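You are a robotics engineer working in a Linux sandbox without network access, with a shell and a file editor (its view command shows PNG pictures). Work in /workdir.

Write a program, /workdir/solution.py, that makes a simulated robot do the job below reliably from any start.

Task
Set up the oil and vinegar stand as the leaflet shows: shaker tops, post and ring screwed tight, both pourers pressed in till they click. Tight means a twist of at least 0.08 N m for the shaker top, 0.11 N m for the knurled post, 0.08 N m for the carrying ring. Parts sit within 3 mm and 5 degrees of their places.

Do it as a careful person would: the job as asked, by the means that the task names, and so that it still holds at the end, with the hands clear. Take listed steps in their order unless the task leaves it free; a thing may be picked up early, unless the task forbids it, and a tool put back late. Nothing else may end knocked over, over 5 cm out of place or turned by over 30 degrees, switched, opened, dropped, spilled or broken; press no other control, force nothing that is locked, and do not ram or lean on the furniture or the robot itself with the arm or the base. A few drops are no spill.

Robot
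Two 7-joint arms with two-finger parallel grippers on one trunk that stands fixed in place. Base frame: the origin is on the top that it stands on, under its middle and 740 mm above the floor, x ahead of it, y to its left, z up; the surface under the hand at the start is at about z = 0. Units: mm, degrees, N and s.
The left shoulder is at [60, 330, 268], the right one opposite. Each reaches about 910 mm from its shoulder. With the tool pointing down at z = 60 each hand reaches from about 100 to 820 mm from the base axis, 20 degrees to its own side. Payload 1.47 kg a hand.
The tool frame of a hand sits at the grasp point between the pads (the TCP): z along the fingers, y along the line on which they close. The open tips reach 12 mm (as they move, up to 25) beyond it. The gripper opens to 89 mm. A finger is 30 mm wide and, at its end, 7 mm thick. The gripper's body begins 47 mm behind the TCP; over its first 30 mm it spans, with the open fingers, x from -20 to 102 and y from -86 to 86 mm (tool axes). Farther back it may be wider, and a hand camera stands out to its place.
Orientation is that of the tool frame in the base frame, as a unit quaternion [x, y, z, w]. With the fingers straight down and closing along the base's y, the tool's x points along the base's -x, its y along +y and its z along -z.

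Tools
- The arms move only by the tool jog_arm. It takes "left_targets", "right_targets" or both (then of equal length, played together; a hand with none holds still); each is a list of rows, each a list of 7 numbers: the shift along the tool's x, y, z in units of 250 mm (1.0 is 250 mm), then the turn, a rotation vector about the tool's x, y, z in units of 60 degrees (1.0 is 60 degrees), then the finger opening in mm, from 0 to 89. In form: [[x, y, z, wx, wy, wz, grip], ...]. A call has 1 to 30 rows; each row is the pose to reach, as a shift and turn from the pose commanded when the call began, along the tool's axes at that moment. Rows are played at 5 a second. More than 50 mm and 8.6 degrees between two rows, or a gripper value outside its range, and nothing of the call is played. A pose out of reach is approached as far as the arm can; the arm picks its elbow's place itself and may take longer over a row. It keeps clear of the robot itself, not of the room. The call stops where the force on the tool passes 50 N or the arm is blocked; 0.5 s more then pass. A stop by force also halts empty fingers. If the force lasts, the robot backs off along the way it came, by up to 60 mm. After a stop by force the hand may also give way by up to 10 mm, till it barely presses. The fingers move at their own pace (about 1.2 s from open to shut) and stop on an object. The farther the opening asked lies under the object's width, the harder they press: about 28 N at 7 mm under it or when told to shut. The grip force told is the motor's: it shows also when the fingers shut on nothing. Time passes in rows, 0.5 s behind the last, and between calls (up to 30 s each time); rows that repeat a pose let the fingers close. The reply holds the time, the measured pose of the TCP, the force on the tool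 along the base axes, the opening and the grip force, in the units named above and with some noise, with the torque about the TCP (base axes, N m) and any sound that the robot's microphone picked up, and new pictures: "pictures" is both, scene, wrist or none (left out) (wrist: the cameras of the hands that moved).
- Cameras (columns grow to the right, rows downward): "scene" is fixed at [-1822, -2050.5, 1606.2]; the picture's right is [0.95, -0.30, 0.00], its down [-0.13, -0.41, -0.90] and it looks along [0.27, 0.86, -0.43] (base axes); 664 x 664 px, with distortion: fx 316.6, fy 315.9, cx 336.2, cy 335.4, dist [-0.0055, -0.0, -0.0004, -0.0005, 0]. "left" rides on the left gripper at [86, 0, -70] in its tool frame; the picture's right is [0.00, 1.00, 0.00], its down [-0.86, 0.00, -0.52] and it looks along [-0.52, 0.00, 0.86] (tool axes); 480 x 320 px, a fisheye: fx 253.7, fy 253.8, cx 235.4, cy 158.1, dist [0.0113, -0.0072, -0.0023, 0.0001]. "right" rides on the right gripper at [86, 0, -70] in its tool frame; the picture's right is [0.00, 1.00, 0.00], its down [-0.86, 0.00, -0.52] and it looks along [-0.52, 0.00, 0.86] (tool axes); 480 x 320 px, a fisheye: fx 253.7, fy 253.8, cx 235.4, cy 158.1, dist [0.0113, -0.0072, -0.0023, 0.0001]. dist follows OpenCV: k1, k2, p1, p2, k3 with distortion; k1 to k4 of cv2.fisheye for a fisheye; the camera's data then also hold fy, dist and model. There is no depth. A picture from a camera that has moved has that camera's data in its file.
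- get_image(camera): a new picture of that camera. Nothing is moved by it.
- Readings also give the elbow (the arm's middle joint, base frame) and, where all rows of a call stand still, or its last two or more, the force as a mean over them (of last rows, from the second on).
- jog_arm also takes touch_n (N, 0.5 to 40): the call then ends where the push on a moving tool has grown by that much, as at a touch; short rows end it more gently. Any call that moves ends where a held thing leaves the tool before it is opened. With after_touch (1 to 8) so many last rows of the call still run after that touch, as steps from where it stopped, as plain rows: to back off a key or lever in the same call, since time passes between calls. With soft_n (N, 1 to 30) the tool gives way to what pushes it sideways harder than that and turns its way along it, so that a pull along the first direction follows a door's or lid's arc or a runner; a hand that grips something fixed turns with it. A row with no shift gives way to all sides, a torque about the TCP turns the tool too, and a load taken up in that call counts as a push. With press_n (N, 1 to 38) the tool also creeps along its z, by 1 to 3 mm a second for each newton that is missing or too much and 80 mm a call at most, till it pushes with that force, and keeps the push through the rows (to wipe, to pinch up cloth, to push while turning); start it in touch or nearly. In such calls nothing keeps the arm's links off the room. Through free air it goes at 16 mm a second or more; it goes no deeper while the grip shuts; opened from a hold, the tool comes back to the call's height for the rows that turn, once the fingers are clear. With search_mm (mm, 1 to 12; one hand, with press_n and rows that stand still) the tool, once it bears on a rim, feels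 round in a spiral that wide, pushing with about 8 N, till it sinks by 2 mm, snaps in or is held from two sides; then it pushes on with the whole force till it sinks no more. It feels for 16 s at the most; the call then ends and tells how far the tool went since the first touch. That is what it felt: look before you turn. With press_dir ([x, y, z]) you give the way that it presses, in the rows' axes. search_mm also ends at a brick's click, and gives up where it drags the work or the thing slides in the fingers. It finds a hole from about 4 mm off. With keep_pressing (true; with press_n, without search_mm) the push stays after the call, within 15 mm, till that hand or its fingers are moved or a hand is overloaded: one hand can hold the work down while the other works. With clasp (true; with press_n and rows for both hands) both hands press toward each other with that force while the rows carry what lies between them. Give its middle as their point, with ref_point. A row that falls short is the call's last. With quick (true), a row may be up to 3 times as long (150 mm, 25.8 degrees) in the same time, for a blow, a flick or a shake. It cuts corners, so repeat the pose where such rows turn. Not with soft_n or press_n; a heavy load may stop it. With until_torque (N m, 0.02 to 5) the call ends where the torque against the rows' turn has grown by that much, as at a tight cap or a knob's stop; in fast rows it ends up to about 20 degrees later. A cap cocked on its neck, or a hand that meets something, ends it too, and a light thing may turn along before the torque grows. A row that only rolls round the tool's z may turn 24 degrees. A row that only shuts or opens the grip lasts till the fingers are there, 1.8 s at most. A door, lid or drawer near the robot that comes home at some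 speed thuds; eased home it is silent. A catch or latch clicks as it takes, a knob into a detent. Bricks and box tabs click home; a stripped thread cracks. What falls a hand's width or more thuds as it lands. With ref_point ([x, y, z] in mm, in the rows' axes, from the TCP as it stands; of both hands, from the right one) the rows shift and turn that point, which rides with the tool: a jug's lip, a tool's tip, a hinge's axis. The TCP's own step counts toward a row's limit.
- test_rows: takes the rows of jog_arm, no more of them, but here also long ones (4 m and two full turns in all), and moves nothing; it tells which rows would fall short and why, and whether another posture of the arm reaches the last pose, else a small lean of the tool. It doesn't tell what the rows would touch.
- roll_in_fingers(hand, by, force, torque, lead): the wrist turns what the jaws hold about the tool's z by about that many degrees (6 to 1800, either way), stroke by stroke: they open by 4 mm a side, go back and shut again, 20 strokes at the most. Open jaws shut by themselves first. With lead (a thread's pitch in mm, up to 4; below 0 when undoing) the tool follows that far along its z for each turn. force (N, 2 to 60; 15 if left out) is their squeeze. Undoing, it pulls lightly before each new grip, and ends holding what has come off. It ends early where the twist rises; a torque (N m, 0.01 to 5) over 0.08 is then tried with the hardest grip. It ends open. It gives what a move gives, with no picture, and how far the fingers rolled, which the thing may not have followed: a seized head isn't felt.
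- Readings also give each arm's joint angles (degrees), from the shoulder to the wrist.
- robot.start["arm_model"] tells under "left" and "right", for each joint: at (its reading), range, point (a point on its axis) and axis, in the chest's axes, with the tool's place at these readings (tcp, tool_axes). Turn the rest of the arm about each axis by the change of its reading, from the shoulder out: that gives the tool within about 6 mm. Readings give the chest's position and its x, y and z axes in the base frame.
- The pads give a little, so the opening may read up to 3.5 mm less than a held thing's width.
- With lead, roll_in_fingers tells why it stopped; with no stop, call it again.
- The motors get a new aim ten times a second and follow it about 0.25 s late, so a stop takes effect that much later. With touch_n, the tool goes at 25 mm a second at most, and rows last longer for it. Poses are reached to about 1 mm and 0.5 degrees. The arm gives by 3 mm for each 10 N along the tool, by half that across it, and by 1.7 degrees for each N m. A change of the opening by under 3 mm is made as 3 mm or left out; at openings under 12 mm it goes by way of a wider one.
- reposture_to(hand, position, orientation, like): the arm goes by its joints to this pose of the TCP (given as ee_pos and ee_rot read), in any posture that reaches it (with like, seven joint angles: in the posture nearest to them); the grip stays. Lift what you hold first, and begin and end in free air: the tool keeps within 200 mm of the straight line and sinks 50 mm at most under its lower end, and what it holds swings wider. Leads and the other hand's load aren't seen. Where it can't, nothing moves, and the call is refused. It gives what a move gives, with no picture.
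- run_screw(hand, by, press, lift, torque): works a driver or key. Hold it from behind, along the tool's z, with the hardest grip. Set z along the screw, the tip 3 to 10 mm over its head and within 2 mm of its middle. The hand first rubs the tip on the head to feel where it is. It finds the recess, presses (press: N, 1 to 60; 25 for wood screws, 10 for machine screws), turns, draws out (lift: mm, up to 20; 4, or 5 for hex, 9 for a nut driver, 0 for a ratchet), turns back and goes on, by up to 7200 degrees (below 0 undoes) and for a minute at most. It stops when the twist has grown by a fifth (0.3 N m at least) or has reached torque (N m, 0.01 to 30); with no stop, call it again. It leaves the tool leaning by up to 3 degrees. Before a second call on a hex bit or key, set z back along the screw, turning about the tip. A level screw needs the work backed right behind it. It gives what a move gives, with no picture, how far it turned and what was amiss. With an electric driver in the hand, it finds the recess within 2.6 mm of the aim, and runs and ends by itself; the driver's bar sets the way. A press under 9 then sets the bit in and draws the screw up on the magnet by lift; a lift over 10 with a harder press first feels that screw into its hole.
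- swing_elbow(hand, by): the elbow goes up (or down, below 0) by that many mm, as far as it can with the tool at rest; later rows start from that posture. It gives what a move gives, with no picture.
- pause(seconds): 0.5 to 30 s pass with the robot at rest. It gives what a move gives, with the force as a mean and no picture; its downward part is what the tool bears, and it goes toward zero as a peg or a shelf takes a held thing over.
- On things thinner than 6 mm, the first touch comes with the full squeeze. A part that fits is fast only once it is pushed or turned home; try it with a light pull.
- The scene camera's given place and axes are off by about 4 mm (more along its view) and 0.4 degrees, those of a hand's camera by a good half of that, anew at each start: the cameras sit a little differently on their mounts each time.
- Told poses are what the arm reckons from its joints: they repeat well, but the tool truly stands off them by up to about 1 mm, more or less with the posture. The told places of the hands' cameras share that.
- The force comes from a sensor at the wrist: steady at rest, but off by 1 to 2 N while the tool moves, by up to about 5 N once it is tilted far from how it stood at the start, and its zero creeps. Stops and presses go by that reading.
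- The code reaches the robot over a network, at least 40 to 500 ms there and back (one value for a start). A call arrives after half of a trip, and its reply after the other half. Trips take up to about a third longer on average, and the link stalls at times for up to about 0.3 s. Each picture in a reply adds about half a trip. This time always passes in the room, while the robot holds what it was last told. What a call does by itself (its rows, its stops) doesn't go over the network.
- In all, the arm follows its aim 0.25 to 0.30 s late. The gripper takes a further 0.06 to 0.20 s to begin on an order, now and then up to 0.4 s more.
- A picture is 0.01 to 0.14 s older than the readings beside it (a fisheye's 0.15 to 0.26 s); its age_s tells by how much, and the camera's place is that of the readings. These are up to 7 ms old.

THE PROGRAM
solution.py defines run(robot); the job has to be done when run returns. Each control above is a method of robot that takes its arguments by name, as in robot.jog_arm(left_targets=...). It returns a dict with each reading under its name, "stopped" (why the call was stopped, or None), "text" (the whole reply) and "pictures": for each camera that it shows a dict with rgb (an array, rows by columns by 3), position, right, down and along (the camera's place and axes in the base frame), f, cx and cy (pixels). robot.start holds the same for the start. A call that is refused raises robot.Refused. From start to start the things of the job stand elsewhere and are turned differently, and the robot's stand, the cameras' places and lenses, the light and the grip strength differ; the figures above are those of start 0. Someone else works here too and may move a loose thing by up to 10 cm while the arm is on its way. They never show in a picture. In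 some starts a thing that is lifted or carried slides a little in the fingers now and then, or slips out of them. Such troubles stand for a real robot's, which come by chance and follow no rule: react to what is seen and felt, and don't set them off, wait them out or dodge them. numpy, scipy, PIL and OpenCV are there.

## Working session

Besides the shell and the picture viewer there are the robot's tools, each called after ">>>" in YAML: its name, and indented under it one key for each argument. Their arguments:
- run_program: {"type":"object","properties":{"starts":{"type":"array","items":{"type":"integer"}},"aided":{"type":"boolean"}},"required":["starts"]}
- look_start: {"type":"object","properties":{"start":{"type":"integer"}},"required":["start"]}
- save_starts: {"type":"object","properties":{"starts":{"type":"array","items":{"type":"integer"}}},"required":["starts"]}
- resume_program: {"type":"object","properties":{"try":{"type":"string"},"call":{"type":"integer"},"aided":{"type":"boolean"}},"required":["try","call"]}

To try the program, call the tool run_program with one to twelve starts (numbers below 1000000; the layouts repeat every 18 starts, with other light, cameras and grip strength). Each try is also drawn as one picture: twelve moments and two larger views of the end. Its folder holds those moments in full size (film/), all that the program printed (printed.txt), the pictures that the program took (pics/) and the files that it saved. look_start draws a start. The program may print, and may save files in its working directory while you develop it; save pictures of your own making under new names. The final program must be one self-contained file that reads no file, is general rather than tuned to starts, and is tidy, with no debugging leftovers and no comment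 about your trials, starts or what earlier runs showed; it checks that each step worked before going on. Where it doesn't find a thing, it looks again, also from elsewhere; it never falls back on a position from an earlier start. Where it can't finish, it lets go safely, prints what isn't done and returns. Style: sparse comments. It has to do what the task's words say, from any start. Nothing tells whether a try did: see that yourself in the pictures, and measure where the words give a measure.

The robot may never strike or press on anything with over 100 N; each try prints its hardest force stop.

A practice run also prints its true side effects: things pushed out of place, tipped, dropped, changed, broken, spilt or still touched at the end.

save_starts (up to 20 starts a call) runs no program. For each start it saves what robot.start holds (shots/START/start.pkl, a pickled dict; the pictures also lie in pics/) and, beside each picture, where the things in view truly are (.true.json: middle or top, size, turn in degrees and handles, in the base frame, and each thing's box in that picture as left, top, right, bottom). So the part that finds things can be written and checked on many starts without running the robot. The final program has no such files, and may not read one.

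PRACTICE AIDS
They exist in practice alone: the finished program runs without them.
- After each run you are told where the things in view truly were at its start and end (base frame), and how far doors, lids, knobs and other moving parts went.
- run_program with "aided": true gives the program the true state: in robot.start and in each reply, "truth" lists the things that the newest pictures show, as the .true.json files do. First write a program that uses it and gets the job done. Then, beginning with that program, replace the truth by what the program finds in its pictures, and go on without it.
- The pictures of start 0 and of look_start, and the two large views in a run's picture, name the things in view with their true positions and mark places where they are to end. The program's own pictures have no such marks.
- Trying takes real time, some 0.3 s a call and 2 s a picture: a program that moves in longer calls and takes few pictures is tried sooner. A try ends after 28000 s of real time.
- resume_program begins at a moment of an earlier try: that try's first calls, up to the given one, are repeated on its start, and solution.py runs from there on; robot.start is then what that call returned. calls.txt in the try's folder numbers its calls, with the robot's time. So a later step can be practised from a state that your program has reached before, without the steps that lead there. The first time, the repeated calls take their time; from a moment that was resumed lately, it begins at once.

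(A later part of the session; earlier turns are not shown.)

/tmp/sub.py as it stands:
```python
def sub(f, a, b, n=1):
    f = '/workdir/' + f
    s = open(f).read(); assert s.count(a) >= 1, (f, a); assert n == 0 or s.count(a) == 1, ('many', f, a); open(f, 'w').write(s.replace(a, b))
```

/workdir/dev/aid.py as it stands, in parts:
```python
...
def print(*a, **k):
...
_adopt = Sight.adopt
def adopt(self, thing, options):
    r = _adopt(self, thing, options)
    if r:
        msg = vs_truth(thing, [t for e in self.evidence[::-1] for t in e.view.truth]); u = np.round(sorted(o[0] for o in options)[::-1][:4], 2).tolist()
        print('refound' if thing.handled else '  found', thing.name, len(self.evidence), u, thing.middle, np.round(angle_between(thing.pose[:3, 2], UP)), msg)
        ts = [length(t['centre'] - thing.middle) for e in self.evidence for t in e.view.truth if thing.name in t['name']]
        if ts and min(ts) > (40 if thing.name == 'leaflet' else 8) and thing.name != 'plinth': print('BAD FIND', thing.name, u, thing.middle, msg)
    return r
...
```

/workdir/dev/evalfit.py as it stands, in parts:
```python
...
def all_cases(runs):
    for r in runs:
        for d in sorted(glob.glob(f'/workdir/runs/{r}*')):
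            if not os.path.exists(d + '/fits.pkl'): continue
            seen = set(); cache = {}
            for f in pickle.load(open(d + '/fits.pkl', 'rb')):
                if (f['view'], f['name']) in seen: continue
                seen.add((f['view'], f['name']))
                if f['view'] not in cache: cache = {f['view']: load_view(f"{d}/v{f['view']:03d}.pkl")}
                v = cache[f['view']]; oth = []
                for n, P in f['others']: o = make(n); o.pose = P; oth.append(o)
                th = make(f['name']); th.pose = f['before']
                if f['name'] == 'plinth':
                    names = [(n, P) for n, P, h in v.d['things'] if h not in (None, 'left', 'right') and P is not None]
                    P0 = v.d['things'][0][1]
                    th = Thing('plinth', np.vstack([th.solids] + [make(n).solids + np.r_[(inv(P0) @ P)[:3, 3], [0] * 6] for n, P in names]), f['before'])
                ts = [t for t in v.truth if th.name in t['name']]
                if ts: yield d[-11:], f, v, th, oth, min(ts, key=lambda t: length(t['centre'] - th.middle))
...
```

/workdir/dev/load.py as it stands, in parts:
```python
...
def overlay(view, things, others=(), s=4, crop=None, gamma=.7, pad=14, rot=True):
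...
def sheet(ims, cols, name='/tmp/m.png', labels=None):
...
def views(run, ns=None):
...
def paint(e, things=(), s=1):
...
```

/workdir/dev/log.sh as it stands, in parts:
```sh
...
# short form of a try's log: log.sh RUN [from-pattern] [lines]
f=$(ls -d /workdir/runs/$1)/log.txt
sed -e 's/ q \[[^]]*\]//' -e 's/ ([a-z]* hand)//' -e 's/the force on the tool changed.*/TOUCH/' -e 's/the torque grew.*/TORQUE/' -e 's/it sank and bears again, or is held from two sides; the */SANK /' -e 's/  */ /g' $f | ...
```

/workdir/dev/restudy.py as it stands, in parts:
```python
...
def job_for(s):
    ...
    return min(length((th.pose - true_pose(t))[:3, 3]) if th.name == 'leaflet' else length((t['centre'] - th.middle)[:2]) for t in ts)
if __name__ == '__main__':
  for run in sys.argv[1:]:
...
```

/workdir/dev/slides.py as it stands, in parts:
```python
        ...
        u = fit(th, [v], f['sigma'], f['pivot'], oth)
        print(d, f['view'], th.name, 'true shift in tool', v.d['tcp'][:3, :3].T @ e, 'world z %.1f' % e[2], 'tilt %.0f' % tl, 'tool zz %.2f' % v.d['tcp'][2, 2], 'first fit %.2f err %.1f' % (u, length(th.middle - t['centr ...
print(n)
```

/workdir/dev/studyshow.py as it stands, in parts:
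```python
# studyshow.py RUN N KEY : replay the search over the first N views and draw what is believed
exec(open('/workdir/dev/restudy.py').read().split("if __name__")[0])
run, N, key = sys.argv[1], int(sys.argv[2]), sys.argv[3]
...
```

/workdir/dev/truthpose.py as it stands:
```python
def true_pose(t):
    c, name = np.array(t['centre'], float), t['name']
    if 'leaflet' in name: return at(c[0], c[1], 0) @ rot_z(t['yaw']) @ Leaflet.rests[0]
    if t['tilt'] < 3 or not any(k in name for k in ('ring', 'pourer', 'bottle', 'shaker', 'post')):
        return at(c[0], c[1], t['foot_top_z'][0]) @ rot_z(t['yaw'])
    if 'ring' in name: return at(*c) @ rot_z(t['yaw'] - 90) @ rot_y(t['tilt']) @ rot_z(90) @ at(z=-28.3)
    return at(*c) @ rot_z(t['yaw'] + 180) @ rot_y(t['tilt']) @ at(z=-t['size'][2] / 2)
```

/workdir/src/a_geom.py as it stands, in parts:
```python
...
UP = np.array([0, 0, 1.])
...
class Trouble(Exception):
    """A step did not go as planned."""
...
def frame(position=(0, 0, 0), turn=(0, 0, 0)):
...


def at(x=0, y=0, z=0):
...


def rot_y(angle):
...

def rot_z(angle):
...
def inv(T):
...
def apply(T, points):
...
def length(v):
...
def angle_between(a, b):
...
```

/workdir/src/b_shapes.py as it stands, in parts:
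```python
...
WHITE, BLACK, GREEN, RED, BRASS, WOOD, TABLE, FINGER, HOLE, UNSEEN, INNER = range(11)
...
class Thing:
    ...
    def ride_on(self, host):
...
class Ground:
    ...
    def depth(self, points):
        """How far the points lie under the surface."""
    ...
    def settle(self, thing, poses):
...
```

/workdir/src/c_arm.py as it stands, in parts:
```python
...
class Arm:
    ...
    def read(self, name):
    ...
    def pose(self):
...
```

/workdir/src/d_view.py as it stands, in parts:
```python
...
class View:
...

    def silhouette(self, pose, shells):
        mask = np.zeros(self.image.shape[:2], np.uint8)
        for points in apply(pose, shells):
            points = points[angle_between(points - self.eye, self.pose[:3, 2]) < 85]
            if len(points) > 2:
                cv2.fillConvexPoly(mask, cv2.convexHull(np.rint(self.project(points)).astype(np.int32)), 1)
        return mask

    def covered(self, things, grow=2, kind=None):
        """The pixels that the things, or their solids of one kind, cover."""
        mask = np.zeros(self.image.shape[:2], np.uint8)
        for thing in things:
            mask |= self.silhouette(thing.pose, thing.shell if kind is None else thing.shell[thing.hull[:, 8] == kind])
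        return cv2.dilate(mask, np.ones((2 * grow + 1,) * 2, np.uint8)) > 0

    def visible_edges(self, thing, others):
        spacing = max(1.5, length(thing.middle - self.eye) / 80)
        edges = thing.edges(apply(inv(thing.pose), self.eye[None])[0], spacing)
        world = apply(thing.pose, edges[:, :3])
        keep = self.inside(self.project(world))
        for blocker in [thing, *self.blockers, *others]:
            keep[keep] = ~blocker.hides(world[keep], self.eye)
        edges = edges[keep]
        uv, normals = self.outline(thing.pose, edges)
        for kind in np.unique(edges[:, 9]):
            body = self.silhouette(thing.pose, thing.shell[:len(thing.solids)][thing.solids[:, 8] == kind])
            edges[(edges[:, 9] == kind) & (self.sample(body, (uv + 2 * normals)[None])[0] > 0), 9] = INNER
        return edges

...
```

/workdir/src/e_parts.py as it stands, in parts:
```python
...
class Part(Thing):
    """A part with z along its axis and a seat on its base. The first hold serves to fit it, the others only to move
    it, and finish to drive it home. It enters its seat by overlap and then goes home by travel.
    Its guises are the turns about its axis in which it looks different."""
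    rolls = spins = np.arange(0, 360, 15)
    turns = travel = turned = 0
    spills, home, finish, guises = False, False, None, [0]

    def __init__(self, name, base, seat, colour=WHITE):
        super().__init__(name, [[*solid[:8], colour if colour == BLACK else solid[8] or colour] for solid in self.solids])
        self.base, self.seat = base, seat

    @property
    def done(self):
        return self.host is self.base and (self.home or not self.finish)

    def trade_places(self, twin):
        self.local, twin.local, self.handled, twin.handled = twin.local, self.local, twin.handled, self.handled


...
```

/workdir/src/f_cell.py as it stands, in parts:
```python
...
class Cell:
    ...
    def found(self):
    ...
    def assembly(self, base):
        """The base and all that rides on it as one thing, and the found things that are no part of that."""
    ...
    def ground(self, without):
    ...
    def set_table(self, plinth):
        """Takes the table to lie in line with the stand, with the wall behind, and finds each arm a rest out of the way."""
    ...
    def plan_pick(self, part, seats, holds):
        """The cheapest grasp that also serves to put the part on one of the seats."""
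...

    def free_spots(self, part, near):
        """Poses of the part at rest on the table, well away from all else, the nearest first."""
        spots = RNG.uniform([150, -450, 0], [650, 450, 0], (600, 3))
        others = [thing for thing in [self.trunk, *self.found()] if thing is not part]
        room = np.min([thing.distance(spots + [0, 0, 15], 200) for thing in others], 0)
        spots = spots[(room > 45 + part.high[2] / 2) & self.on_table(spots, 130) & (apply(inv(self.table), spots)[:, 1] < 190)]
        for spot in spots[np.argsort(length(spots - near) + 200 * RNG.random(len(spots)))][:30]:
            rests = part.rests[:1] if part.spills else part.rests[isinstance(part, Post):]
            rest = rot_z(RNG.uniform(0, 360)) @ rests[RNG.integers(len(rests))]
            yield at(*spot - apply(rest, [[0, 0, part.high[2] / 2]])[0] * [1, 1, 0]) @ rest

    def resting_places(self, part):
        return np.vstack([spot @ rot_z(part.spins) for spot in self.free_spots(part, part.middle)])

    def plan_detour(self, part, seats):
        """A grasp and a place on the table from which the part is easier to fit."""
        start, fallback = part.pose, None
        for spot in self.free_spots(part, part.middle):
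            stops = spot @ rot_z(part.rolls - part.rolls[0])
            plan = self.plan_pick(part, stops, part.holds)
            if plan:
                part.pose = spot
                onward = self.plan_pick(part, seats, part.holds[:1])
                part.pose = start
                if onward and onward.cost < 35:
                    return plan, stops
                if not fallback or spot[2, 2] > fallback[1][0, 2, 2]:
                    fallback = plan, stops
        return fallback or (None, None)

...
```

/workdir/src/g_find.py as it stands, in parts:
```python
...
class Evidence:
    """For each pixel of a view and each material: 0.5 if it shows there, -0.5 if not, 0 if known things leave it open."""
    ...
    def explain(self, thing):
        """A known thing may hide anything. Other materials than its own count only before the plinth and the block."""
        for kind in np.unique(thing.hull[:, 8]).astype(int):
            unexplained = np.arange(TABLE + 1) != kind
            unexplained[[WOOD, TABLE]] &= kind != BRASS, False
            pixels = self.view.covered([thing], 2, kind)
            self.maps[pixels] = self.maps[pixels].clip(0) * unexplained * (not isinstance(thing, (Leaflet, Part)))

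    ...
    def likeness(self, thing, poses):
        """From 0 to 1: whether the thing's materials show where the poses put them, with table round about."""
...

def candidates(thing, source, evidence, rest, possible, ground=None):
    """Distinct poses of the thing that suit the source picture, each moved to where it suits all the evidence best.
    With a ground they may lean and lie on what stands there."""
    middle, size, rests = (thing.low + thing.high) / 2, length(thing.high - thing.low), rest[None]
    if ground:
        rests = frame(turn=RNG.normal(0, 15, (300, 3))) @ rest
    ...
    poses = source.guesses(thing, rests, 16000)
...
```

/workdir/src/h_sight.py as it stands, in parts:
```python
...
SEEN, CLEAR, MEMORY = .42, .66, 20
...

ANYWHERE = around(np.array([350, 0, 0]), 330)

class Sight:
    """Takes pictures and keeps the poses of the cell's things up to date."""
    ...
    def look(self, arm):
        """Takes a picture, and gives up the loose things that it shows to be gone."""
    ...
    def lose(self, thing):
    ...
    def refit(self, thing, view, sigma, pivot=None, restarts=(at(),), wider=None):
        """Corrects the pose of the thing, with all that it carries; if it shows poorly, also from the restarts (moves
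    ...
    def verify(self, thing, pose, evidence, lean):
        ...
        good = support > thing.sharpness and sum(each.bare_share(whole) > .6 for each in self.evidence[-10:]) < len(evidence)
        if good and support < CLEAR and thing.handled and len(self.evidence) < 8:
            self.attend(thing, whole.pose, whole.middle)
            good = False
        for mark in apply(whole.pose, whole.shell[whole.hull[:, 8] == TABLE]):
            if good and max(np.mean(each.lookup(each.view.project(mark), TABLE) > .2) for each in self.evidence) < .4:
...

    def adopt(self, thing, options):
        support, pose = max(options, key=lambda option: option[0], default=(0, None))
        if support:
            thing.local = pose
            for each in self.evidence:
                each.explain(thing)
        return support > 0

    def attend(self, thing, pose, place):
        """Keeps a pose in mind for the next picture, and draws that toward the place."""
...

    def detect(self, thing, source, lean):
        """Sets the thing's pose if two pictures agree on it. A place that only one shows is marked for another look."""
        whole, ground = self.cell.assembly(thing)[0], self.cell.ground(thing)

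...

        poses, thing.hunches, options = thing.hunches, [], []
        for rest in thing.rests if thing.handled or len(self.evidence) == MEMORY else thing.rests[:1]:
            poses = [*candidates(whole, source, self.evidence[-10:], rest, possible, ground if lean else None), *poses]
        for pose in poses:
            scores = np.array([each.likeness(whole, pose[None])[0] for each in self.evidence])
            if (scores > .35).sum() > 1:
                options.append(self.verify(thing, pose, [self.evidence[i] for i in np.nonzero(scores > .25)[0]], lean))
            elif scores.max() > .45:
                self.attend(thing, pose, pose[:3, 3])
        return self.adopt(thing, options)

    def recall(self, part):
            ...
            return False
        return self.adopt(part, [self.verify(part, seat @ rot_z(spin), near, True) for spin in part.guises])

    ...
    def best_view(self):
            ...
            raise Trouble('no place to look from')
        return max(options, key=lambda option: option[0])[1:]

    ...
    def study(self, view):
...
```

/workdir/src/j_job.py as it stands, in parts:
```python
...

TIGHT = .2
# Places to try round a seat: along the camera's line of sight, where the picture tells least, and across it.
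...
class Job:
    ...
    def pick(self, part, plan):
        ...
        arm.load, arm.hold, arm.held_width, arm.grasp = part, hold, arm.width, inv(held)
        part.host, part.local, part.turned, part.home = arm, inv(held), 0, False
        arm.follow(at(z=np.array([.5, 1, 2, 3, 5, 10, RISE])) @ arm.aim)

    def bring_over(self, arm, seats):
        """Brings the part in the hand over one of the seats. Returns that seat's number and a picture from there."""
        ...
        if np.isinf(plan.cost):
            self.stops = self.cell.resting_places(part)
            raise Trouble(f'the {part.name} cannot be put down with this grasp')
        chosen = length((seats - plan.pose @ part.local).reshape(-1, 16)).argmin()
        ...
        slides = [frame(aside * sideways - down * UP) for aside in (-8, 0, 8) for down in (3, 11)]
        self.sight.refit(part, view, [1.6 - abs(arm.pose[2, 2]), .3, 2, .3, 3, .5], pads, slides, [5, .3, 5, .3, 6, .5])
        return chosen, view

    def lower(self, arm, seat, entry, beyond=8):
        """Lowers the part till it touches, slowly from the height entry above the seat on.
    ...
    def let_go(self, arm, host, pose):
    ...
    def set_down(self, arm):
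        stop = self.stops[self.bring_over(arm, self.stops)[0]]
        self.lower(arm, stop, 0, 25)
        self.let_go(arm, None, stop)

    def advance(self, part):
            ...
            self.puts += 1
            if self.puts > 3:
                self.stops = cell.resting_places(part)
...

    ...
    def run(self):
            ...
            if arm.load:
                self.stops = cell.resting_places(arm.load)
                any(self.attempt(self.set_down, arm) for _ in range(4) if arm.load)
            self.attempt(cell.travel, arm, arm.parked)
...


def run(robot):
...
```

```bash
cd /workdir && export OMP_NUM_THREADS=1; python - <<'EOF'
exec(open('/workdir/dev/load.py').read())
for v in views('035_start8', range(37, 84)):
    ts=[t for t in v.truth if 'vinegar' in t['name']]
    print(v.d['why'][:3], v.d['side'][0], np.round(v.eye), [(t['centre'], t['yaw'], t['tilt']) for t in ts])
EOF
```

```text
pic l [ 99.  18. 225.] [([101.0, 138.0, 58.0], 40.0, 0)]
sea l [545.  11. 299.] [([486.0, -50.0, 21.0], 172.0, 92)]
sea l [421. -34. 411.] [([486.0, -50.0, 21.0], 172.0, 92)]
sea r [516. -81. 301.] [([486.0, -50.0, 21.0], 172.0, 92)]
sea l [464. 177. 371.] [([486.0, -50.0, 21.0], 172.0, 92)]
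sea r [ 545. -193.  273.] [([486.0, -50.0, 21.0], 172.0, 92)]
sea r [453. -95. 300.] [([486.0, -50.0, 21.0], 172.0, 92)]
sea l [504. 192. 378.] [([486.0, -50.0, 21.0], 172.0, 92)]
sea r [294.  58. 391.] [([486.0, -50.0, 21.0], 172.0, 92)]
pic l [ 406. -191.  100.] [([486.0, -50.0, 21.0], 172.0, 92)]
bri l [ 573. -298.  219.] [([607.0, -300.0, 92.0], -34.0, 177)]
pic r [ 678. -393.  225.] []
sea r [ 691. -438.  329.] []
sea r [ 599. -434.  315.] []
sea r [ 578. -431.  323.] []
sea r [ 564. -310.  369.] []
sea r [ 734. -242.  355.] []
sea r [ 732. -229.  314.] []
sea r [ 735. -283.  341.] []
sea r [501.  24. 372.] []
sea r [ 725. -229.  272.] []
sea r [ 653. -237.  329.] []
sea r [ 458. -347.  333.] []
sea r [ 454. -207.  254.] []
sea r [ 408. -358.  324.] []
sea r [ 378. -433.  282.] []
sea r [ 389. -362.  259.] []
sea r [ 421. -201.  249.] []
sea l [ 375. -193.  254.] []
sea r [325. -34. 292.] []
sea r [402. -39. 363.] []
sea l [505. 180. 285.] []
sea r [ 750. -205.  216.] []
sea r [ 635. -224.  214.] []
sea l [ 524. -171.  331.] []
sea l [573. 155. 408.] []
sea l [479. 111. 380.] []
sea l [351.  43. 302.] []
sea l [364. -32. 371.] []
sea r [ 533. -162.  344.] []
sea l [557.  55. 366.] []
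sea l [413. 176. 355.] []
sea l [530. 132. 328.] []
sea l [476. 109. 388.] []
pic r [ 624. -196.  162.] [([618.0, -208.0, 22.0], 0.0, 91)]
sea r [ 646. -199.  359.] [([618.0, -208.0, 22.0], 0.0, 91)]
sea r [ 619. -200.  368.] [([618.0, -208.0, 22.0], 0.0, 91)]
```

```bash
cd /workdir && export OMP_NUM_THREADS=1; cat > dev/refind.py <<'EOF'
# refind.py RUN FIRST LAST KEY : replay a search for one lost part
exec(open('/workdir/dev/restudy.py').read().split("if __name__")[0])
def replay(run, a, b, key, quiet=False):
    job = job_for(int(run.split('start')[-1])); cell, sight = job.cell, job.sight
    vs = views(run, range(a, b + 1)); state = vs[0].d['things']
    for t, (n, P, h) in zip(cell.things, state):
        t.pose = P
    for t, (n, P, h) in zip(cell.things, state):
        if h not in (None, 'left', 'right') and P is not None: t.ride_on(t.base)
    cell.set_table(cell.things[0].pose)
    lost = [t for t in cell.things if t.pose is None]
    for t in lost: t.handled = True
    _v = Sight.verify
    def verify(self, thing, pose, ev, lean):
        r = _v(self, thing, pose, ev, lean); mid = apply(r[1], (thing.low + thing.high)[None] / 2)[0]
        if key in thing.name and not quiet: print('  verify', len(self.evidence), int(lean), round(r[0], 2), mid.round(), r[1][:3, 2])
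        return r
    sight.verify = lambda *a: verify(sight, *a)
    for i, v in enumerate(vs):
        v.evidence = Evidence(v, cell.found()); sight.study(v)
        if all(t.pose is not None for t in lost): break
    for t in lost:
        ts = [(x['centre'], x['yaw'], x['tilt']) for v in vs for x in v.truth if t.name in x['name']]
        if t.pose is None: print(run, a, t.name, 'MISSING', ts[:1])
        else: x = min(ts, key=lambda x: length(x[0] - t.middle), default=(0, 0, 0)); print(run, a, t.name, '@', i + 1, 'err %.0f' % length(x[0] - t.middle), 'tilt %.0f' % angle_between(t.pose[:3, 2], UP), 'heading %.0f' % np.degrees(np.arctan2(-t.pose[1, 2], -t.pose[0, 2])), x)
    return vs, lost, cell
if __name__ == '__main__':
    vs, lost, cell = replay(sys.argv[1], int(sys.argv[2]), int(sys.argv[3]), sys.argv[4])
    sheet([im for v in vs[:3] for im in [overlay(v, [t for t in lost if t.pose is not None], cell.found(), s=1, rot=False)]] + [paint(v.evidence) for v in vs[:3]], 3)
EOF
python dev/refind.py 035_start8 38 45 vinegar
```

```text
  verify 2 0 0 [432. -98.  23.] [1.   0.02 0.  ]
  verify 2 0 0 [ 436. -101.   23.] [1.   0.07 0.  ]
  verify 2 0 0 [486. -96.  23.] [-0.75  0.66  0.  ]
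  verify 2 0 0 [518. -26.  23.] [-0.98 -0.2   0.  ]
  verify 2 0 0 [477. -75.  58.] [0. 0. 1.]
  verify 2 0 0 [478. -75.  58.] [0. 0. 1.]
  verify 2 0 0 [319. 550.  58.] [0. 0. 1.]
  verify 2 0 0 [431. -99.  23.] [1.   0.01 0.  ]
  verify 2 0 0 [ 439. -110.   23.] [0.99 0.15 0.  ]
  verify 2 0 0 [475. -82.  23.] [-0.37 -0.93  0.  ]
  verify 2 0 0 [512. -11.  23.] [-0.76 -0.66  0.  ]
  verify 2 0 0 [478. -74.  58.] [0. 0. 1.]
  verify 2 0 0 [478. -75.  58.] [0. 0. 1.]
  verify 2 0 0 [477. -74.  58.] [0. 0. 1.]
  verify 2 0 0 [478. -75.  58.] [0. 0. 1.]
  verify 2 0 0 [478. -75.  58.] [0. 0. 1.]
  verify 2 0 0 [477. -75.  58.] [0. 0. 1.]
  verify 3 0 0 [485. -96.  23.] [-0.73  0.68  0.  ]
  verify 3 0 0 [485. -96.  23.] [-0.74  0.67  0.  ]
  verify 3 0 0 [ 431. -102.   23.] [1.   0.07 0.  ]
  verify 3 0 0 [522. -22.  23.] [-0.99 -0.14  0.  ]
  verify 3 0 0 [477. -89.  58.] [0. 0. 1.]
  verify 3 0 0 [486. -81.  58.] [0. 0. 1.]
  verify 3 0 0 [486. -81.  58.] [0. 0. 1.]
  verify 3 0 0 [486. -80.  58.] [0. 0. 1.]
  verify 3 0 0 [478. -74.  58.] [0. 0. 1.]
  verify 3 0 0 [477. -75.  58.] [0. 0. 1.]
  verify 4 0 0 [ 436. -100.   23.] [ 1.   -0.06  0.  ]
  verify 4 0 0 [ 432. -100.   23.] [1.   0.03 0.  ]
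  verify 4 0 0 [476. -82.  23.] [-0.35 -0.94  0.  ]
  verify 4 0 0 [476. -82.  23.] [-0.35 -0.94  0.  ]
  verify 4 0 0 [489. -49.  58.] [0. 0. 1.]
  verify 4 0 0 [488. -48.  58.] [0. 0. 1.]
  verify 4 0 0 [337. 554.  58.] [0. 0. 1.]
  verify 4 0 0 [330. 550.  58.] [0. 0. 1.]
  verify 4 0 0 [478. -74.  58.] [0. 0. 1.]
  verify 4 0 0 [477. -74.  58.] [0. 0. 1.]
  verify 4 1 0.75 [486. -51.  20.] [ 0.33  0.94 -0.09]
  verify 4 1 0 [477. -79.  27.] [-0.35 -0.92  0.15]
  verify 4 1 0 [438. -86.  38.] [ 0.86 -0.29 -0.42]
  verify 4 1 0 [438. -85.  39.] [ 0.83 -0.31 -0.45]
  verify 4 1 0 [479. -73.  30.] [-0.33 -0.91  0.27]
  verify 4 1 0 [467. -64.  41.] [ 0.21 -0.79  0.58]
  verify 4 1 0 [335. 548.  62.] [-0.1   0.4   0.91]
  verify 4 1 0 [332. 536.  53.] [-0.29  0.43  0.86]
  verify 4 1 0 [478. -75.  60.] [ 0.03 -0.03  1.  ]
  verify 4 1 0 [478. -75.  59.] [ 0.03 -0.02  1.  ]
035_start8 38 vinegar bottle @ 4 err 2 tilt 95 heading -109 ([486.0, -50.0, 21.0], 172.0, 92)
```

View /tmp/m.png

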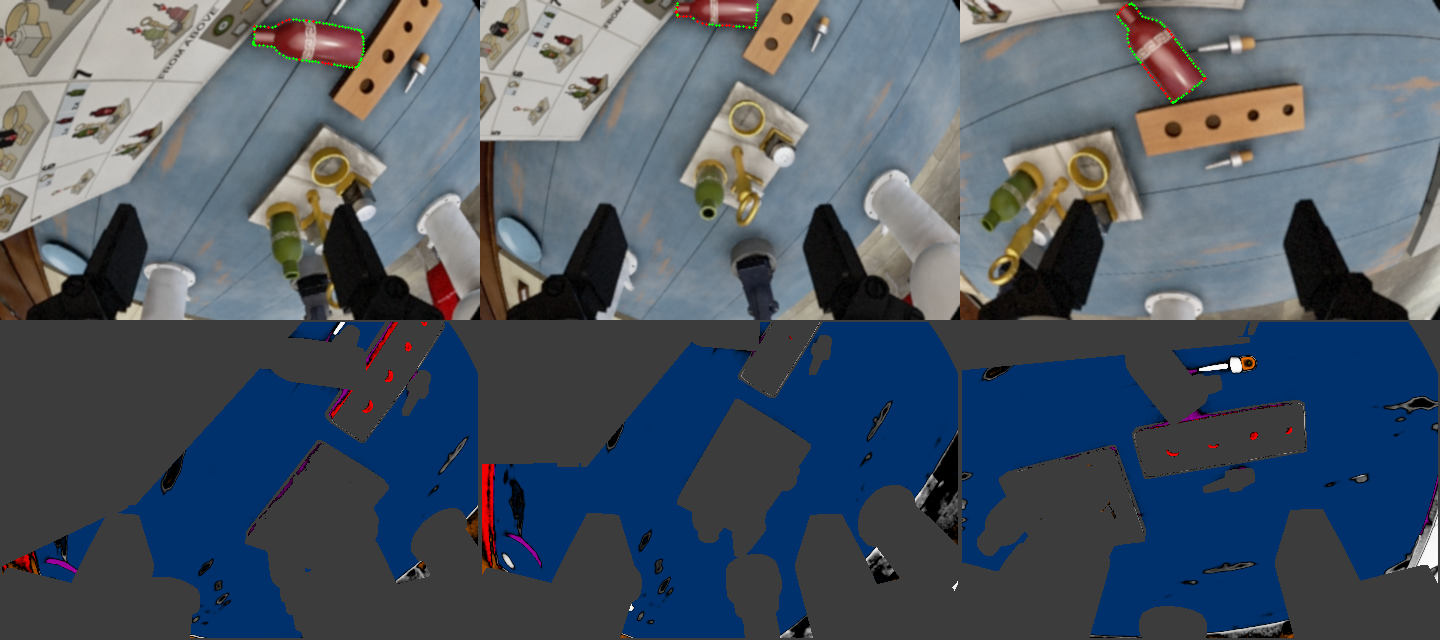

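```bash
cd /workdir && export OMP_NUM_THREADS=1; cat > /tmp/t.py <<'EOF'
exec(open('/workdir/dev/refind.py').read().split("if __name__ == '__main__':\n    vs")[0])
vs, lost, cell = replay('035_start8', 38, 45, 'vinegar', True)
b = lost[0]; true = b.pose; b.local = None
ev = [Evidence(v, cell.found()) for v in vs]
def lying(x, y, h): return at(x, y, 23) @ rot_z(h) @ rot_y(90) @ at(z=-58)
P = np.array([true, lying(486, -51, 70.6), lying(476, -82, -110), lying(432, -100, 0), lying(485, -96, 137)])
for e in ev: print(e.likeness(b, P))
g = cell.ground(b); pts = apply(P, b.skin[::4]); print(np.mean((g.depth(pts) > 2) & (pts[..., 2] > 0), -1))
sheet([paint(e) for e in ev[:6]], 3)
EOF
python /tmp/t.py
```

```text
035_start8 38 vinegar bottle @ 4 err 2 tilt 95 heading -109 ([486.0, -50.0, 21.0], 172.0, 92)
[0.65 0.64 0.63 0.62 0.55]
[0.44 0.43 0.35 0.51 0.61]
[0.53 0.57 0.43 0.51 0.53]
[0.62 0.63 0.59 0.68 0.38]
[0.49 0.5  0.45 0.39 0.59]
[0.36 0.34 0.23 0.2  0.47]
[0.62 0.66 0.61 0.61 0.37]
[0.57 0.49 0.31 0.6  0.53]
[0.   0.   0.06 0.25 0.  ]
```

View /tmp/m.png

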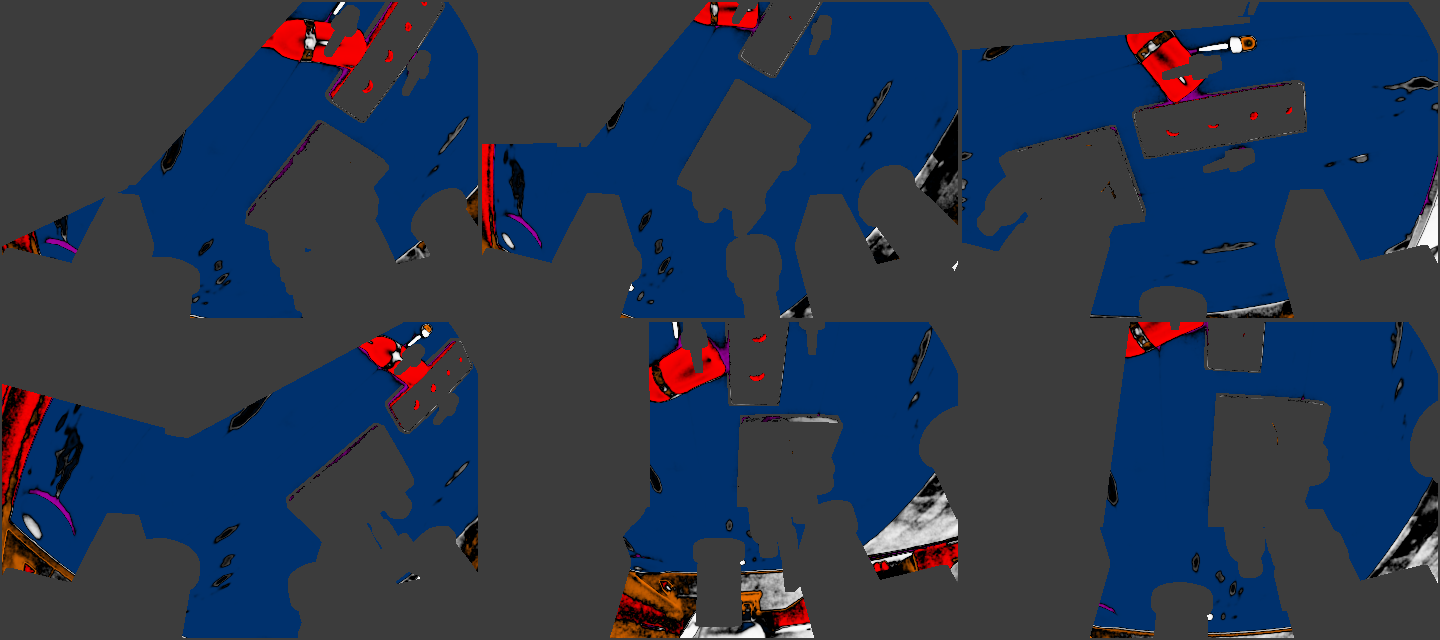

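```bash
cd /workdir && export OMP_NUM_THREADS=1; cat > /tmp/e.py <<'EOF'
exec(open('/tmp/sub.py').read())
sub('src/d_view.py', '''    def silhouette(self, pose, shells):
        mask = np.zeros(self.image.shape[:2], np.uint8)
        for points in apply(pose, shells):
''', '''    def silhouette(self, shells):
        mask = np.zeros(self.image.shape[:2], np.uint8)
        for points in shells:
''')
sub('src/d_view.py', '''            mask |= self.silhouette(thing.pose, thing.shell if kind is None else thing.shell[thing.hull[:, 8] == kind])
''', '''            shells = apply(thing.pose, thing.shell if kind is None else thing.shell[thing.hull[:, 8] == kind])
            mask |= self.silhouette(np.maximum(shells, [-np.inf, -np.inf, 0]))
''')
sub('src/d_view.py', "self.silhouette(thing.pose, thing.shell[:len(thing.solids)][thing.solids[:, 8] == kind])", "self.silhouette(apply(thing.pose, thing.shell[:len(thing.solids)][thing.solids[:, 8] == kind]))")
sub('src/g_find.py', "unexplained[[WOOD, TABLE]] &= kind != BRASS, False", "unexplained[[RED, WOOD, TABLE]] &= kind != WOOD, kind != BRASS, False")
EOF
python /tmp/e.py; cat > dev/refinds.py <<'EOF'
exec(open('/workdir/dev/refind.py').read().split("if __name__ == '__main__':\n    vs")[0])
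for r in sys.argv[1:]:
  for d in sorted(glob.glob(f'/workdir/runs/{r}*')):
    if not os.path.exists(d + '/log.txt'): continue
    V = [l.split() for l in open(d + '/log.txt') if l.startswith('VIEW')]; why = {int(l[1]): l[2] for l in V}
    first = min([n for n in why if why[n] == 'pick'], default=999)
    for a in sorted(why):
        if a > first and why[a] == 'search' and why[a - 1] != 'search':
            b = a
            while why.get(b + 1) == 'search' and b < a + 11: b += 1
            if b > a: replay(os.path.basename(d), a, b, 'x', True)
EOF
(python dev/refinds.py 033 035 > /tmp/a.txt & python dev/refinds.py 034 032 > /tmp/b.txt; wait); cat /tmp/a.txt /tmp/b.txt
```

```text
033_start1 39 vinegar bottle @ 2 err 1 tilt 0 heading -180 ([142.0, 51.0, 58.0], -104.0, 0)
033_start11 12 shaker top @ 2 err 1 tilt 0 heading -180 ([278.0, -243.0, 9.0], -134.0, 0)
033_start11 28 knurled post MISSING [([256.0, -37.0, 90.0], 19.0, 0)]
033_start12 29 carrying ring @ 2 err 2 tilt 98 heading 159 ([482.0, -412.0, 7.0], 69.0, 98)
033_start12 40 vinegar bottle @ 2 err 1 tilt 0 heading -180 ([217.0, 100.0, 58.0], -1.0, 0)
033_start13 7 salt shaker @ 2 err 1 tilt 0 heading -180 ([71.0, -115.0, 29.0], -7.0, 0)
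033_start13 47 pourer @ 2 err 2 tilt 90 heading -119 ([499.0, -319.0, 11.0], -31.0, 90)
035_start10 13 shaker top @ 2 err 2 tilt 0 heading -180 ([439.0, -236.0, 9.0], 157.0, 0)
035_start15 19 shaker top @ 2 err 1 tilt 0 heading -180 ([288.0, -229.0, 9.0], 7.0, 0)
035_start16 18 shaker top @ 3 err 1 tilt 0 heading -180 ([506.0, 138.0, 9.0], 175.0, 0)
035_start16 39 vinegar bottle @ 6 err 1 tilt 0 heading -180 ([631.0, -97.0, 58.0], -83.0, 0)
035_start5 23 knurled post @ 2 err 1 tilt 0 heading -180 ([546.0, -207.0, 75.0], -30.0, 0)
035_start8 38 vinegar bottle @ 4 err 2 tilt 94 heading -109 ([486.0, -50.0, 21.0], 172.0, 92)
035_start8 49 vinegar bottle MISSING []
035_start8 82 vinegar bottle @ 2 err 1 tilt 90 heading 89 ([618.0, -208.0, 22.0], 0.0, 91)
034_start2 43 pourer @ 2 err 1 tilt 90 heading 120 ([232.0, 9.0, 11.0], -150.0, 90)
034_start3 12 pepper shaker @ 2 err 1 tilt 0 heading -180 ([417.0, 137.0, 29.0], 159.0, 0)
034_start3 15 pepper shaker @ 4 err 1 tilt 67 heading 35 ([397.0, 37.0, 29.0], 180.0, 68)
034_start3 22 pepper shaker @ 4 err 8 tilt 11 heading 75 ([397.0, 37.0, 29.0], 180.0, 68)
034_start3 31 pepper shaker @ 4 err 2 tilt 68 heading 32 ([397.0, 37.0, 29.0], 180.0, 68)
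034_start6 12 pepper shaker @ 3 err 0 tilt 0 heading -180 ([236.0, 139.0, 29.0], 58.0, 0)
032_start1 41 shaker top @ 2 err 1 tilt 0 heading -180 ([521.0, -107.0, 9.0], -27.0, 180)
032_start1 44 shaker top @ 2 err 2 tilt 180 heading 121 ([521.0, -107.0, 9.0], -27.0, 180)
032_start1 47 shaker top @ 2 err 1 tilt 180 heading 102 ([521.0, -107.0, 9.0], -27.0, 180)
032_start1 51 shaker top @ 2 err 3 tilt 0 heading -180 ([507.0, -105.0, 9.0], -9.0, 180)
032_start1 54 shaker top @ 2 err 8 tilt 90 heading 155 ([499.0, -111.0, 9.0], 1.0, 180)
032_start1 57 shaker top @ 2 err 1 tilt 180 heading 120 ([511.0, -130.0, 9.0], 6.0, 180)
032_start1 60 shaker top @ 2 err 1 tilt 0 heading -180 ([523.0, -146.0, 9.0], 21.0, 180)
032_start1 64 shaker top @ 2 err 2 tilt 0 heading -180 ([528.0, -161.0, 9.0], 43.0, 180)
032_start1 67 shaker top @ 2 err 4 tilt 180 heading 33 ([522.0, -182.0, 9.0], 52.0, 180)
032_start1 70 shaker top @ 2 err 3 tilt 0 heading -180 ([522.0, -182.0, 9.0], 52.0, 180)
032_start10 8 salt shaker @ 2 err 1 tilt 0 heading -180 ([417.0, 313.0, 29.0], 61.0, 0)
032_start11 14 pepper shaker @ 2 err 1 tilt 0 heading -180 ([72.0, 63.0, 29.0], -20.0, 0)
032_start12 8 salt shaker @ 2 err 1 tilt 0 heading -180 ([275.0, -240.0, 29.0], -107.0, 0)
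032_start12 29 knurled post @ 4 err 10 tilt 79 heading 50 ([379.0, -37.0, 22.0], -43.0, 103)
032_start12 36 knurled post @ 8 err 9 tilt 89 heading 137 ([292.0, -76.0, 30.0], 46.0, 90)
032_start12 61 knurled post @ 4 err 2 tilt 90 heading -44 ([292.0, -76.0, 30.0], 46.0, 90)
032_start13 12 salt shaker @ 2 err 0 tilt 0 heading -180 ([71.0, -115.0, 29.0], -7.0, 0)
032_start13 19 pepper shaker @ 2 err 1 tilt 0 heading -180 ([142.0, 210.0, 29.0], 162.0, 0)
032_start13 22 pepper shaker @ 2 err 0 tilt 0 heading -180 ([142.0, 210.0, 29.0], 162.0, 0)
032_start13 25 pepper shaker @ 2 err 1 tilt 0 heading -180 ([142.0, 210.0, 29.0], 162.0, 0)
032_start13 28 pepper shaker @ 2 err 1 tilt 0 heading -180 ([142.0, 210.0, 29.0], 162.0, 0)
032_start13 31 pepper shaker @ 2 err 1 tilt 0 heading -180 ([142.0, 210.0, 29.0], 162.0, 0)
032_start13 34 pepper shaker @ 2 err 1 tilt 0 heading -180 ([142.0, 210.0, 29.0], 162.0, 0)
032_start13 37 pepper shaker @ 2 err 1 tilt 0 heading -180 ([142.0, 210.0, 29.0], 162.0, 0)
032_start13 53 knurled post @ 2 err 1 tilt 0 heading -180 ([368.0, -148.0, 75.0], -45.0, 0)
032_start13 60 knurled post @ 4 err 2 tilt 93 heading -45 ([160.0, -18.0, 27.0], -139.0, 93)
032_start2 21 pepper shaker @ 2 err 1 tilt 0 heading -180 ([680.0, 37.0, 29.0], -21.0, 0)
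032_start2 37 vinegar bottle @ 10 err 1 tilt 0 heading -180 ([772.0, -163.0, 58.0], 92.0, 0)
032_start4 28 shaker top @ 2 err 2 tilt 0 heading -180 ([388.0, -401.0, 9.0], -159.0, 180)
032_start4 33 shaker top MISSING [([192.0, -98.0, 85.0], -16.0, 175)]
032_start8 7 salt shaker @ 4 err 2 tilt 86 heading 130 ([361.0, 71.0, 17.0], 121.0, 90)
032_start8 19 pepper shaker @ 3 err 1 tilt 0 heading -180 ([171.0, -161.0, 29.0], 33.0, 0)
032_start8 23 pepper shaker @ 2 err 2 tilt 0 heading -180 ([171.0, -161.0, 29.0], 33.0, 0)
```

```bash
cd /workdir && export OMP_NUM_THREADS=1; python dev/refind.py 035_start8 38 45 vinegar | grep -v " 58.\]" | head -24; python /tmp/t.py
```

```text
  verify 2 0 0 [ 489. -101.   23.] [-0.76  0.65  0.  ]
  verify 2 0 0 [ 439. -109.   23.] [0.99 0.14 0.  ]
  verify 2 0 0 [518. -30.  23.] [-1.    0.03  0.  ]
  verify 2 0 0 [475. -12.  23.] [ 0.72 -0.7   0.  ]
  verify 2 0 0 [486. -97.  23.] [-0.73  0.68  0.  ]
  verify 2 0 0 [487. -53.  23.] [-0.38 -0.93  0.  ]
  verify 2 0 0 [515. -28.  23.] [-0.99 -0.1   0.  ]
  verify 2 0 0 [ 439. -101.   23.] [1.   0.09 0.  ]
  verify 3 0 0 [485. -96.  23.] [-0.75  0.66  0.  ]
  verify 3 0 0 [485. -96.  23.] [-0.74  0.67  0.  ]
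  verify 3 0 0 [485. -96.  23.] [-0.73  0.68  0.  ]
  verify 3 0 0 [485. -96.  23.] [-0.73  0.69  0.  ]
  verify 4 0 0 [516. -27.  23.] [-0.98 -0.19  0.  ]
  verify 4 0 0 [521. -21.  23.] [-0.99 -0.14  0.  ]
  verify 4 0 0 [479. -73.  23.] [0.16 0.99 0.  ]
  verify 4 0 0 [ 435. -100.   23.] [ 1.   -0.05  0.  ]
  verify 4 1 0.72 [486. -52.  20.] [ 0.31  0.94 -0.15]
  verify 4 1 0.76 [486. -51.  20.] [ 0.34  0.94 -0.05]
  verify 4 1 0 [ 461. -118.   35.] [-0.48  0.85 -0.22]
  verify 4 1 0 [ 470. -123.   34.] [-0.19  0.95 -0.24]
  verify 4 1 0 [443. -68.  26.] [ 0.95 -0.31  0.03]
  verify 4 1 0 [493. -56.  59.] [ 0.13 -0.17  0.98]
  verify 4 1 0 [492. -58.  57.] [ 0.14 -0.34  0.93]
  verify 4 1 0 [340. 549.  57.] [ 0.32 -0.22  0.92]
035_start8 38 vinegar bottle @ 4 err 1 tilt 93 heading -110 ([486.0, -50.0, 21.0], 172.0, 92)
[0.62 0.61 0.49 0.46 0.5 ]
[0.47 0.43 0.35 0.51 0.61]
[0.53 0.58 0.4  0.5  0.53]
[0.61 0.6  0.38 0.47 0.26]
[0.52 0.5  0.44 0.39 0.59]
[0.36 0.36 0.23 0.2  0.47]
[0.64 0.64 0.38 0.33 0.16]
[0.57 0.54 0.32 0.58 0.53]
[0.   0.   0.06 0.25 0.  ]
```

View /tmp/m.png

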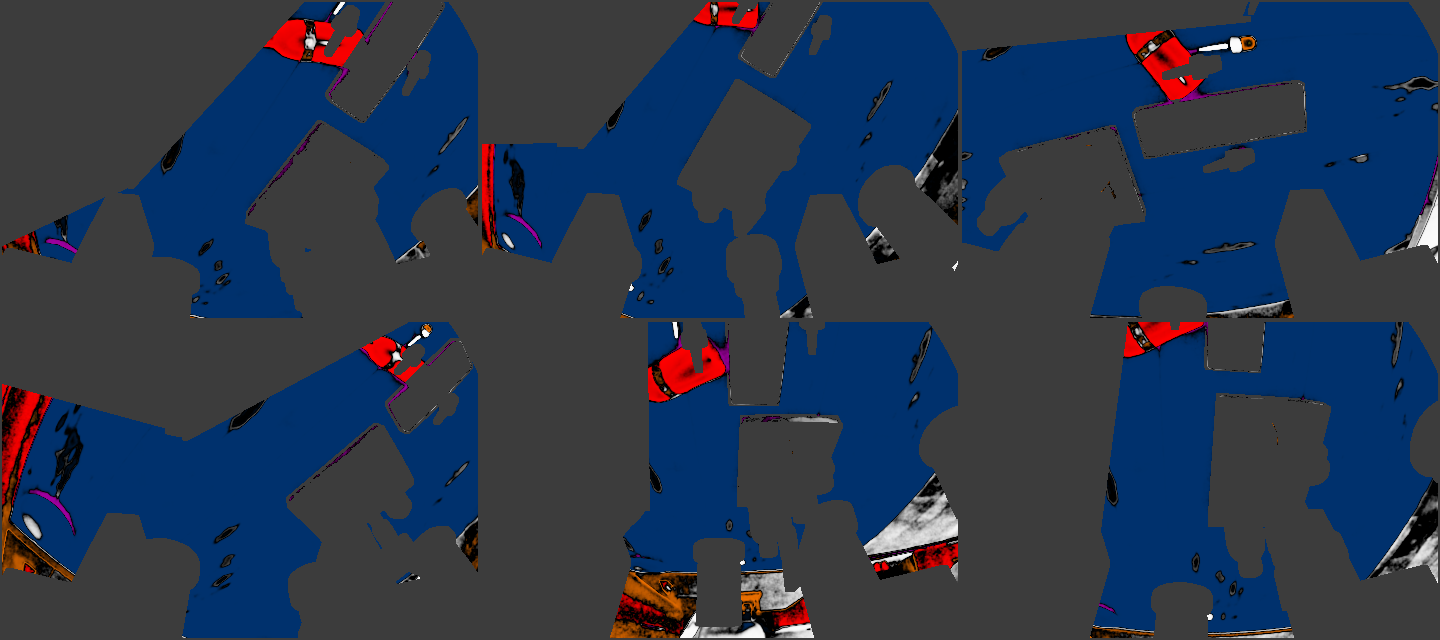

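```bash
cd /workdir && export OMP_NUM_THREADS=1; cat > /tmp/e.py <<'EOF'
exec(open('/tmp/sub.py').read())
sub('src/h_sight.py', '''        if good and support < CLEAR and thing.handled and len(self.evidence) < 8:
            self.attend(thing, whole.pose, whole.middle)
            good = False
''', '')
sub('src/h_sight.py', '''    def adopt(self, thing, options):
        support, pose = max(options, key=lambda option: option[0], default=(0, None))
        if support:
            thing.local = pose
            for each in self.evidence:
                each.explain(thing)
        return support > 0
''', '''    def adopt(self, thing, support, pose):
        if support:
            thing.local = pose
            for each in self.evidence:
                each.explain(thing)
        return support > 0
''')
sub('src/h_sight.py', '''    def detect(self, thing, source, lean):
        """Sets the thing's pose if two pictures agree on it. A place that only one shows is marked for another look."""
''', '''    def judge(self, thing, poses, lean):
        """The best of the poses that two pictures agree on. A place that only one shows is marked for another look."""
        whole, options = self.cell.assembly(thing)[0], []
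        for pose in poses:
            scores = np.array([each.likeness(whole, pose[None])[0] for each in self.evidence])
            if (scores > .35).sum() > 1:
                options.append(self.verify(thing, pose, [self.evidence[i] for i in np.nonzero(scores > .25)[0]], lean))
            elif scores.max() > .45:
                self.attend(thing, pose, pose[:3, 3])
        return best_of(options)

    def detect(self, thing, source, lean):
        """Sets the thing's pose if it is found. One that may have fallen is not taken on a weak match at once."""
''')
sub('src/h_sight.py', "poses, thing.hunches, options = thing.hunches, [], []", "poses, thing.hunches = thing.hunches, []")
sub('src/h_sight.py', '''        for pose in poses:
            scores = np.array([each.likeness(whole, pose[None])[0] for each in self.evidence])
            if (scores > .35).sum() > 1:
                options.append(self.verify(thing, pose, [self.evidence[i] for i in np.nonzero(scores > .25)[0]], lean))
            elif scores.max() > .45:
                self.attend(thing, pose, pose[:3, 3])
        return self.adopt(thing, options)
''', '''        support, pose = self.judge(thing, poses, lean)
        if thing.handled and 0 < support < CLEAR:
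            support, pose = best_of([(support, pose), self.judge(thing, ground.settle(whole, shaken(whole, pose)), True)])
            if support < CLEAR and len(self.evidence) < 8:
                self.attend(thing, pose, pose[:3, 3])
                return False
        return self.adopt(thing, support, pose)
''')
sub('src/h_sight.py', "return self.adopt(part, [self.verify(part, seat @ rot_z(spin), near, True) for spin in part.guises])", "return self.adopt(part, *best_of(self.verify(part, seat @ rot_z(spin), near, True) for spin in part.guises))")
sub('src/h_sight.py', "ANYWHERE = around", '''def best_of(options):
    return max(options, key=lambda option: option[0], default=(0, None))


ANYWHERE = around''')
sub('src/h_sight.py', "return max(options, key=lambda option: option[0])[1:]", "return best_of(options)[1:]")
sub('src/g_find.py', "def candidates(", '''def shaken(thing, pose, n=20):
    """Poses round this one, half of them turned end for end."""
    middle = apply(pose, (thing.low + thing.high)[None] / 2)[0]
    moves = frame(middle + RNG.normal(0, 6, (n, 3)), RNG.normal(0, 12, (n, 3))) @ rot_z(180 * np.arange(n)) @ frame(-middle)
    return moves @ pose @ rot_z(RNG.normal(0, 20, n))


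def candidates(''')
sub('dev/aid.py', '''def adopt(self, thing, options):
    r = _adopt(self, thing, options)''', '''def adopt(self, thing, support, pose):
    r = _adopt(self, thing, support, pose)''')
sub('dev/aid.py', "u = np.round(sorted(o[0] for o in options)[::-1][:4], 2).tolist()", "u = round(support, 2)")
# put back as it lay
sub('src/f_cell.py', '''    def free_spots(self, part, near):
        """Poses of the part at rest on the table, well away from all else, the nearest first."""
''', '''    def free_spots(self, part, rests):
        """Places on the table well away from all else, the nearest first: for each, the part's poses in one of the rests."""
''')
sub('src/f_cell.py', '''        for spot in spots[np.argsort(length(spots - near) + 200 * RNG.random(len(spots)))][:30]:
            rests = part.rests[:1] if part.spills else part.rests[isinstance(part, Post):]
            rest = rot_z(RNG.uniform(0, 360)) @ rests[RNG.integers(len(rests))]
            yield at(*spot - apply(rest, [[0, 0, part.high[2] / 2]])[0] * [1, 1, 0]) @ rest

    def resting_places(self, part):
        return np.vstack([spot @ rot_z(part.spins) for spot in self.free_spots(part, part.middle)])
''', '''        for spot in spots[np.argsort(length(spots - part.middle) + 200 * RNG.random(len(spots)))][:30]:
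            rest = rot_z(RNG.uniform(0, 360)) @ rests[RNG.integers(len(rests))]
            yield at(*spot - apply(rest, [[0, 0, part.high[2] / 2]])[0] * [1, 1, 0]) @ rest @ rot_z(part.rolls - part.rolls[0])

    def resting_places(self, part):
        """Poses in which to set a part down the same way up as it was taken."""
        rest = min(part.rests, key=lambda rest: abs(rest[2, 2] - part.taken[2, 2]))
        return np.vstack(list(self.free_spots(part, [rest])))
''')
sub('src/f_cell.py', '''        for spot in self.free_spots(part, part.middle):
            stops = spot @ rot_z(part.rolls - part.rolls[0])
            plan = self.plan_pick(part, stops, part.holds)
            if plan:
                part.pose = spot
''', '''        for stops in self.free_spots(part, part.rests[:1] if part.spills else part.rests[isinstance(part, Post):]):
            plan = self.plan_pick(part, stops, part.holds)
            if plan:
                part.pose = stops[0]
''')
sub('src/f_cell.py', "if not fallback or spot[2, 2] > fallback[1][0, 2, 2]:", "if not fallback or stops[0, 2, 2] > fallback[1][0, 2, 2]:")
sub('src/e_parts.py', "    spills, home, finish, guises = False, False, None, [0]", "    spills, home, finish, taken, guises = False, False, None, None, [0]")
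sub('src/j_job.py', "        part.host, part.local, part.turned, part.home = arm, inv(held), 0, False", "        part.taken, part.host, part.local, part.turned, part.home = part.pose, arm, inv(held), 0, False")
sub('src/j_job.py', '''        self.sight.refit(part, view, [1.6 - abs(arm.pose[2, 2]), .3, 2, .3, 3, .5], pads, slides, [5, .3, 5, .3, 6, .5])
''', '''        support = self.sight.refit(part, view, [1.6 - abs(arm.pose[2, 2]), .3, 2, .3, 3, .5], pads, slides, [5, .3, 5, .3, 6, .5])
        if support < SEEN - .1 and self.puts <= PUTS:
            self.puts = PUTS
            raise Trouble(f'the {part.name} does not sit in the hand as meant')
''')
sub('src/j_job.py', "if self.puts > 3:", "if self.puts > PUTS:")
sub('src/j_job.py', "TIGHT = .2", "TIGHT, PUTS = .2, 3")
sub('src/j_job.py', '''            self.stops = self.cell.resting_places(part)
            raise Trouble(f'the {part.name} cannot''', '''            self.puts = PUTS
            raise Trouble(f'the {part.name} cannot''')
sub('src/j_job.py', '''        stop = self.stops[self.bring_over(arm, self.stops)[0]]
        self.lower(arm, stop, 0, 25)
        self.let_go(arm, None, stop)
''', '''        part, stop = arm.load, self.stops[self.bring_over(arm, self.stops)[0]]
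        self.lower(arm, stop, 0, 25)
        self.let_go(arm, None, stop)
        if self.puts > PUTS:
            self.sight.lose(part)
''')
sub('src/j_job.py', "                self.stops = cell.resting_places(arm.load)\n", "                self.stops, self.puts = cell.resting_places(arm.load), PUTS + 1\n")
EOF
python /tmp/e.py; dev/build.sh aid; for k in 1 2; do python - <<'EOF'
exec(open('/workdir/dev/refind.py').read().split("if __name__ == '__main__':\n    vs")[0])
RNG = np.random.default_rng()
for a in [('035_start8', 38, 45), ('034_start3', 15, 20), ('034_start3', 22, 29), ('032_start12', 29, 33), ('032_start12', 36, 46)]:
    t0 = time.time(); replay(*a, 'x', True); print(round(time.time() - t0))
EOF
done
```

```text
1758 solution.py
035_start8 38 vinegar bottle @ 4 err 2 tilt 96 heading -109 ([486.0, -50.0, 21.0], 172.0, 92)
10
034_start3 15 pepper shaker @ 2 err 4 tilt 74 heading 31 ([397.0, 37.0, 29.0], 180.0, 68)
1
034_start3 22 pepper shaker @ 2 err 2 tilt 68 heading 33 ([397.0, 37.0, 29.0], 180.0, 68)
3
032_start12 29 knurled post @ 4 err 2 tilt 102 heading -130 ([379.0, -37.0, 22.0], -43.0, 103)
5
032_start12 36 knurled post @ 4 err 2 tilt 88 heading -44 ([292.0, -76.0, 30.0], 46.0, 90)
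9
035_start8 38 vinegar bottle @ 4 err 2 tilt 94 heading -109 ([486.0, -50.0, 21.0], 172.0, 92)
7
034_start3 15 pepper shaker @ 4 err 2 tilt 71 heading 32 ([397.0, 37.0, 29.0], 180.0, 68)
5
034_start3 22 pepper shaker @ 4 err 6 tilt 102 heading 27 ([397.0, 37.0, 29.0], 180.0, 68)
7
032_start12 29 knurled post @ 4 err 2 tilt 103 heading -130 ([379.0, -37.0, 22.0], -43.0, 103)
5
032_start12 36 knurled post @ 4 err 3 tilt 92 heading -43 ([292.0, -76.0, 30.0], 46.0, 90)
7
```

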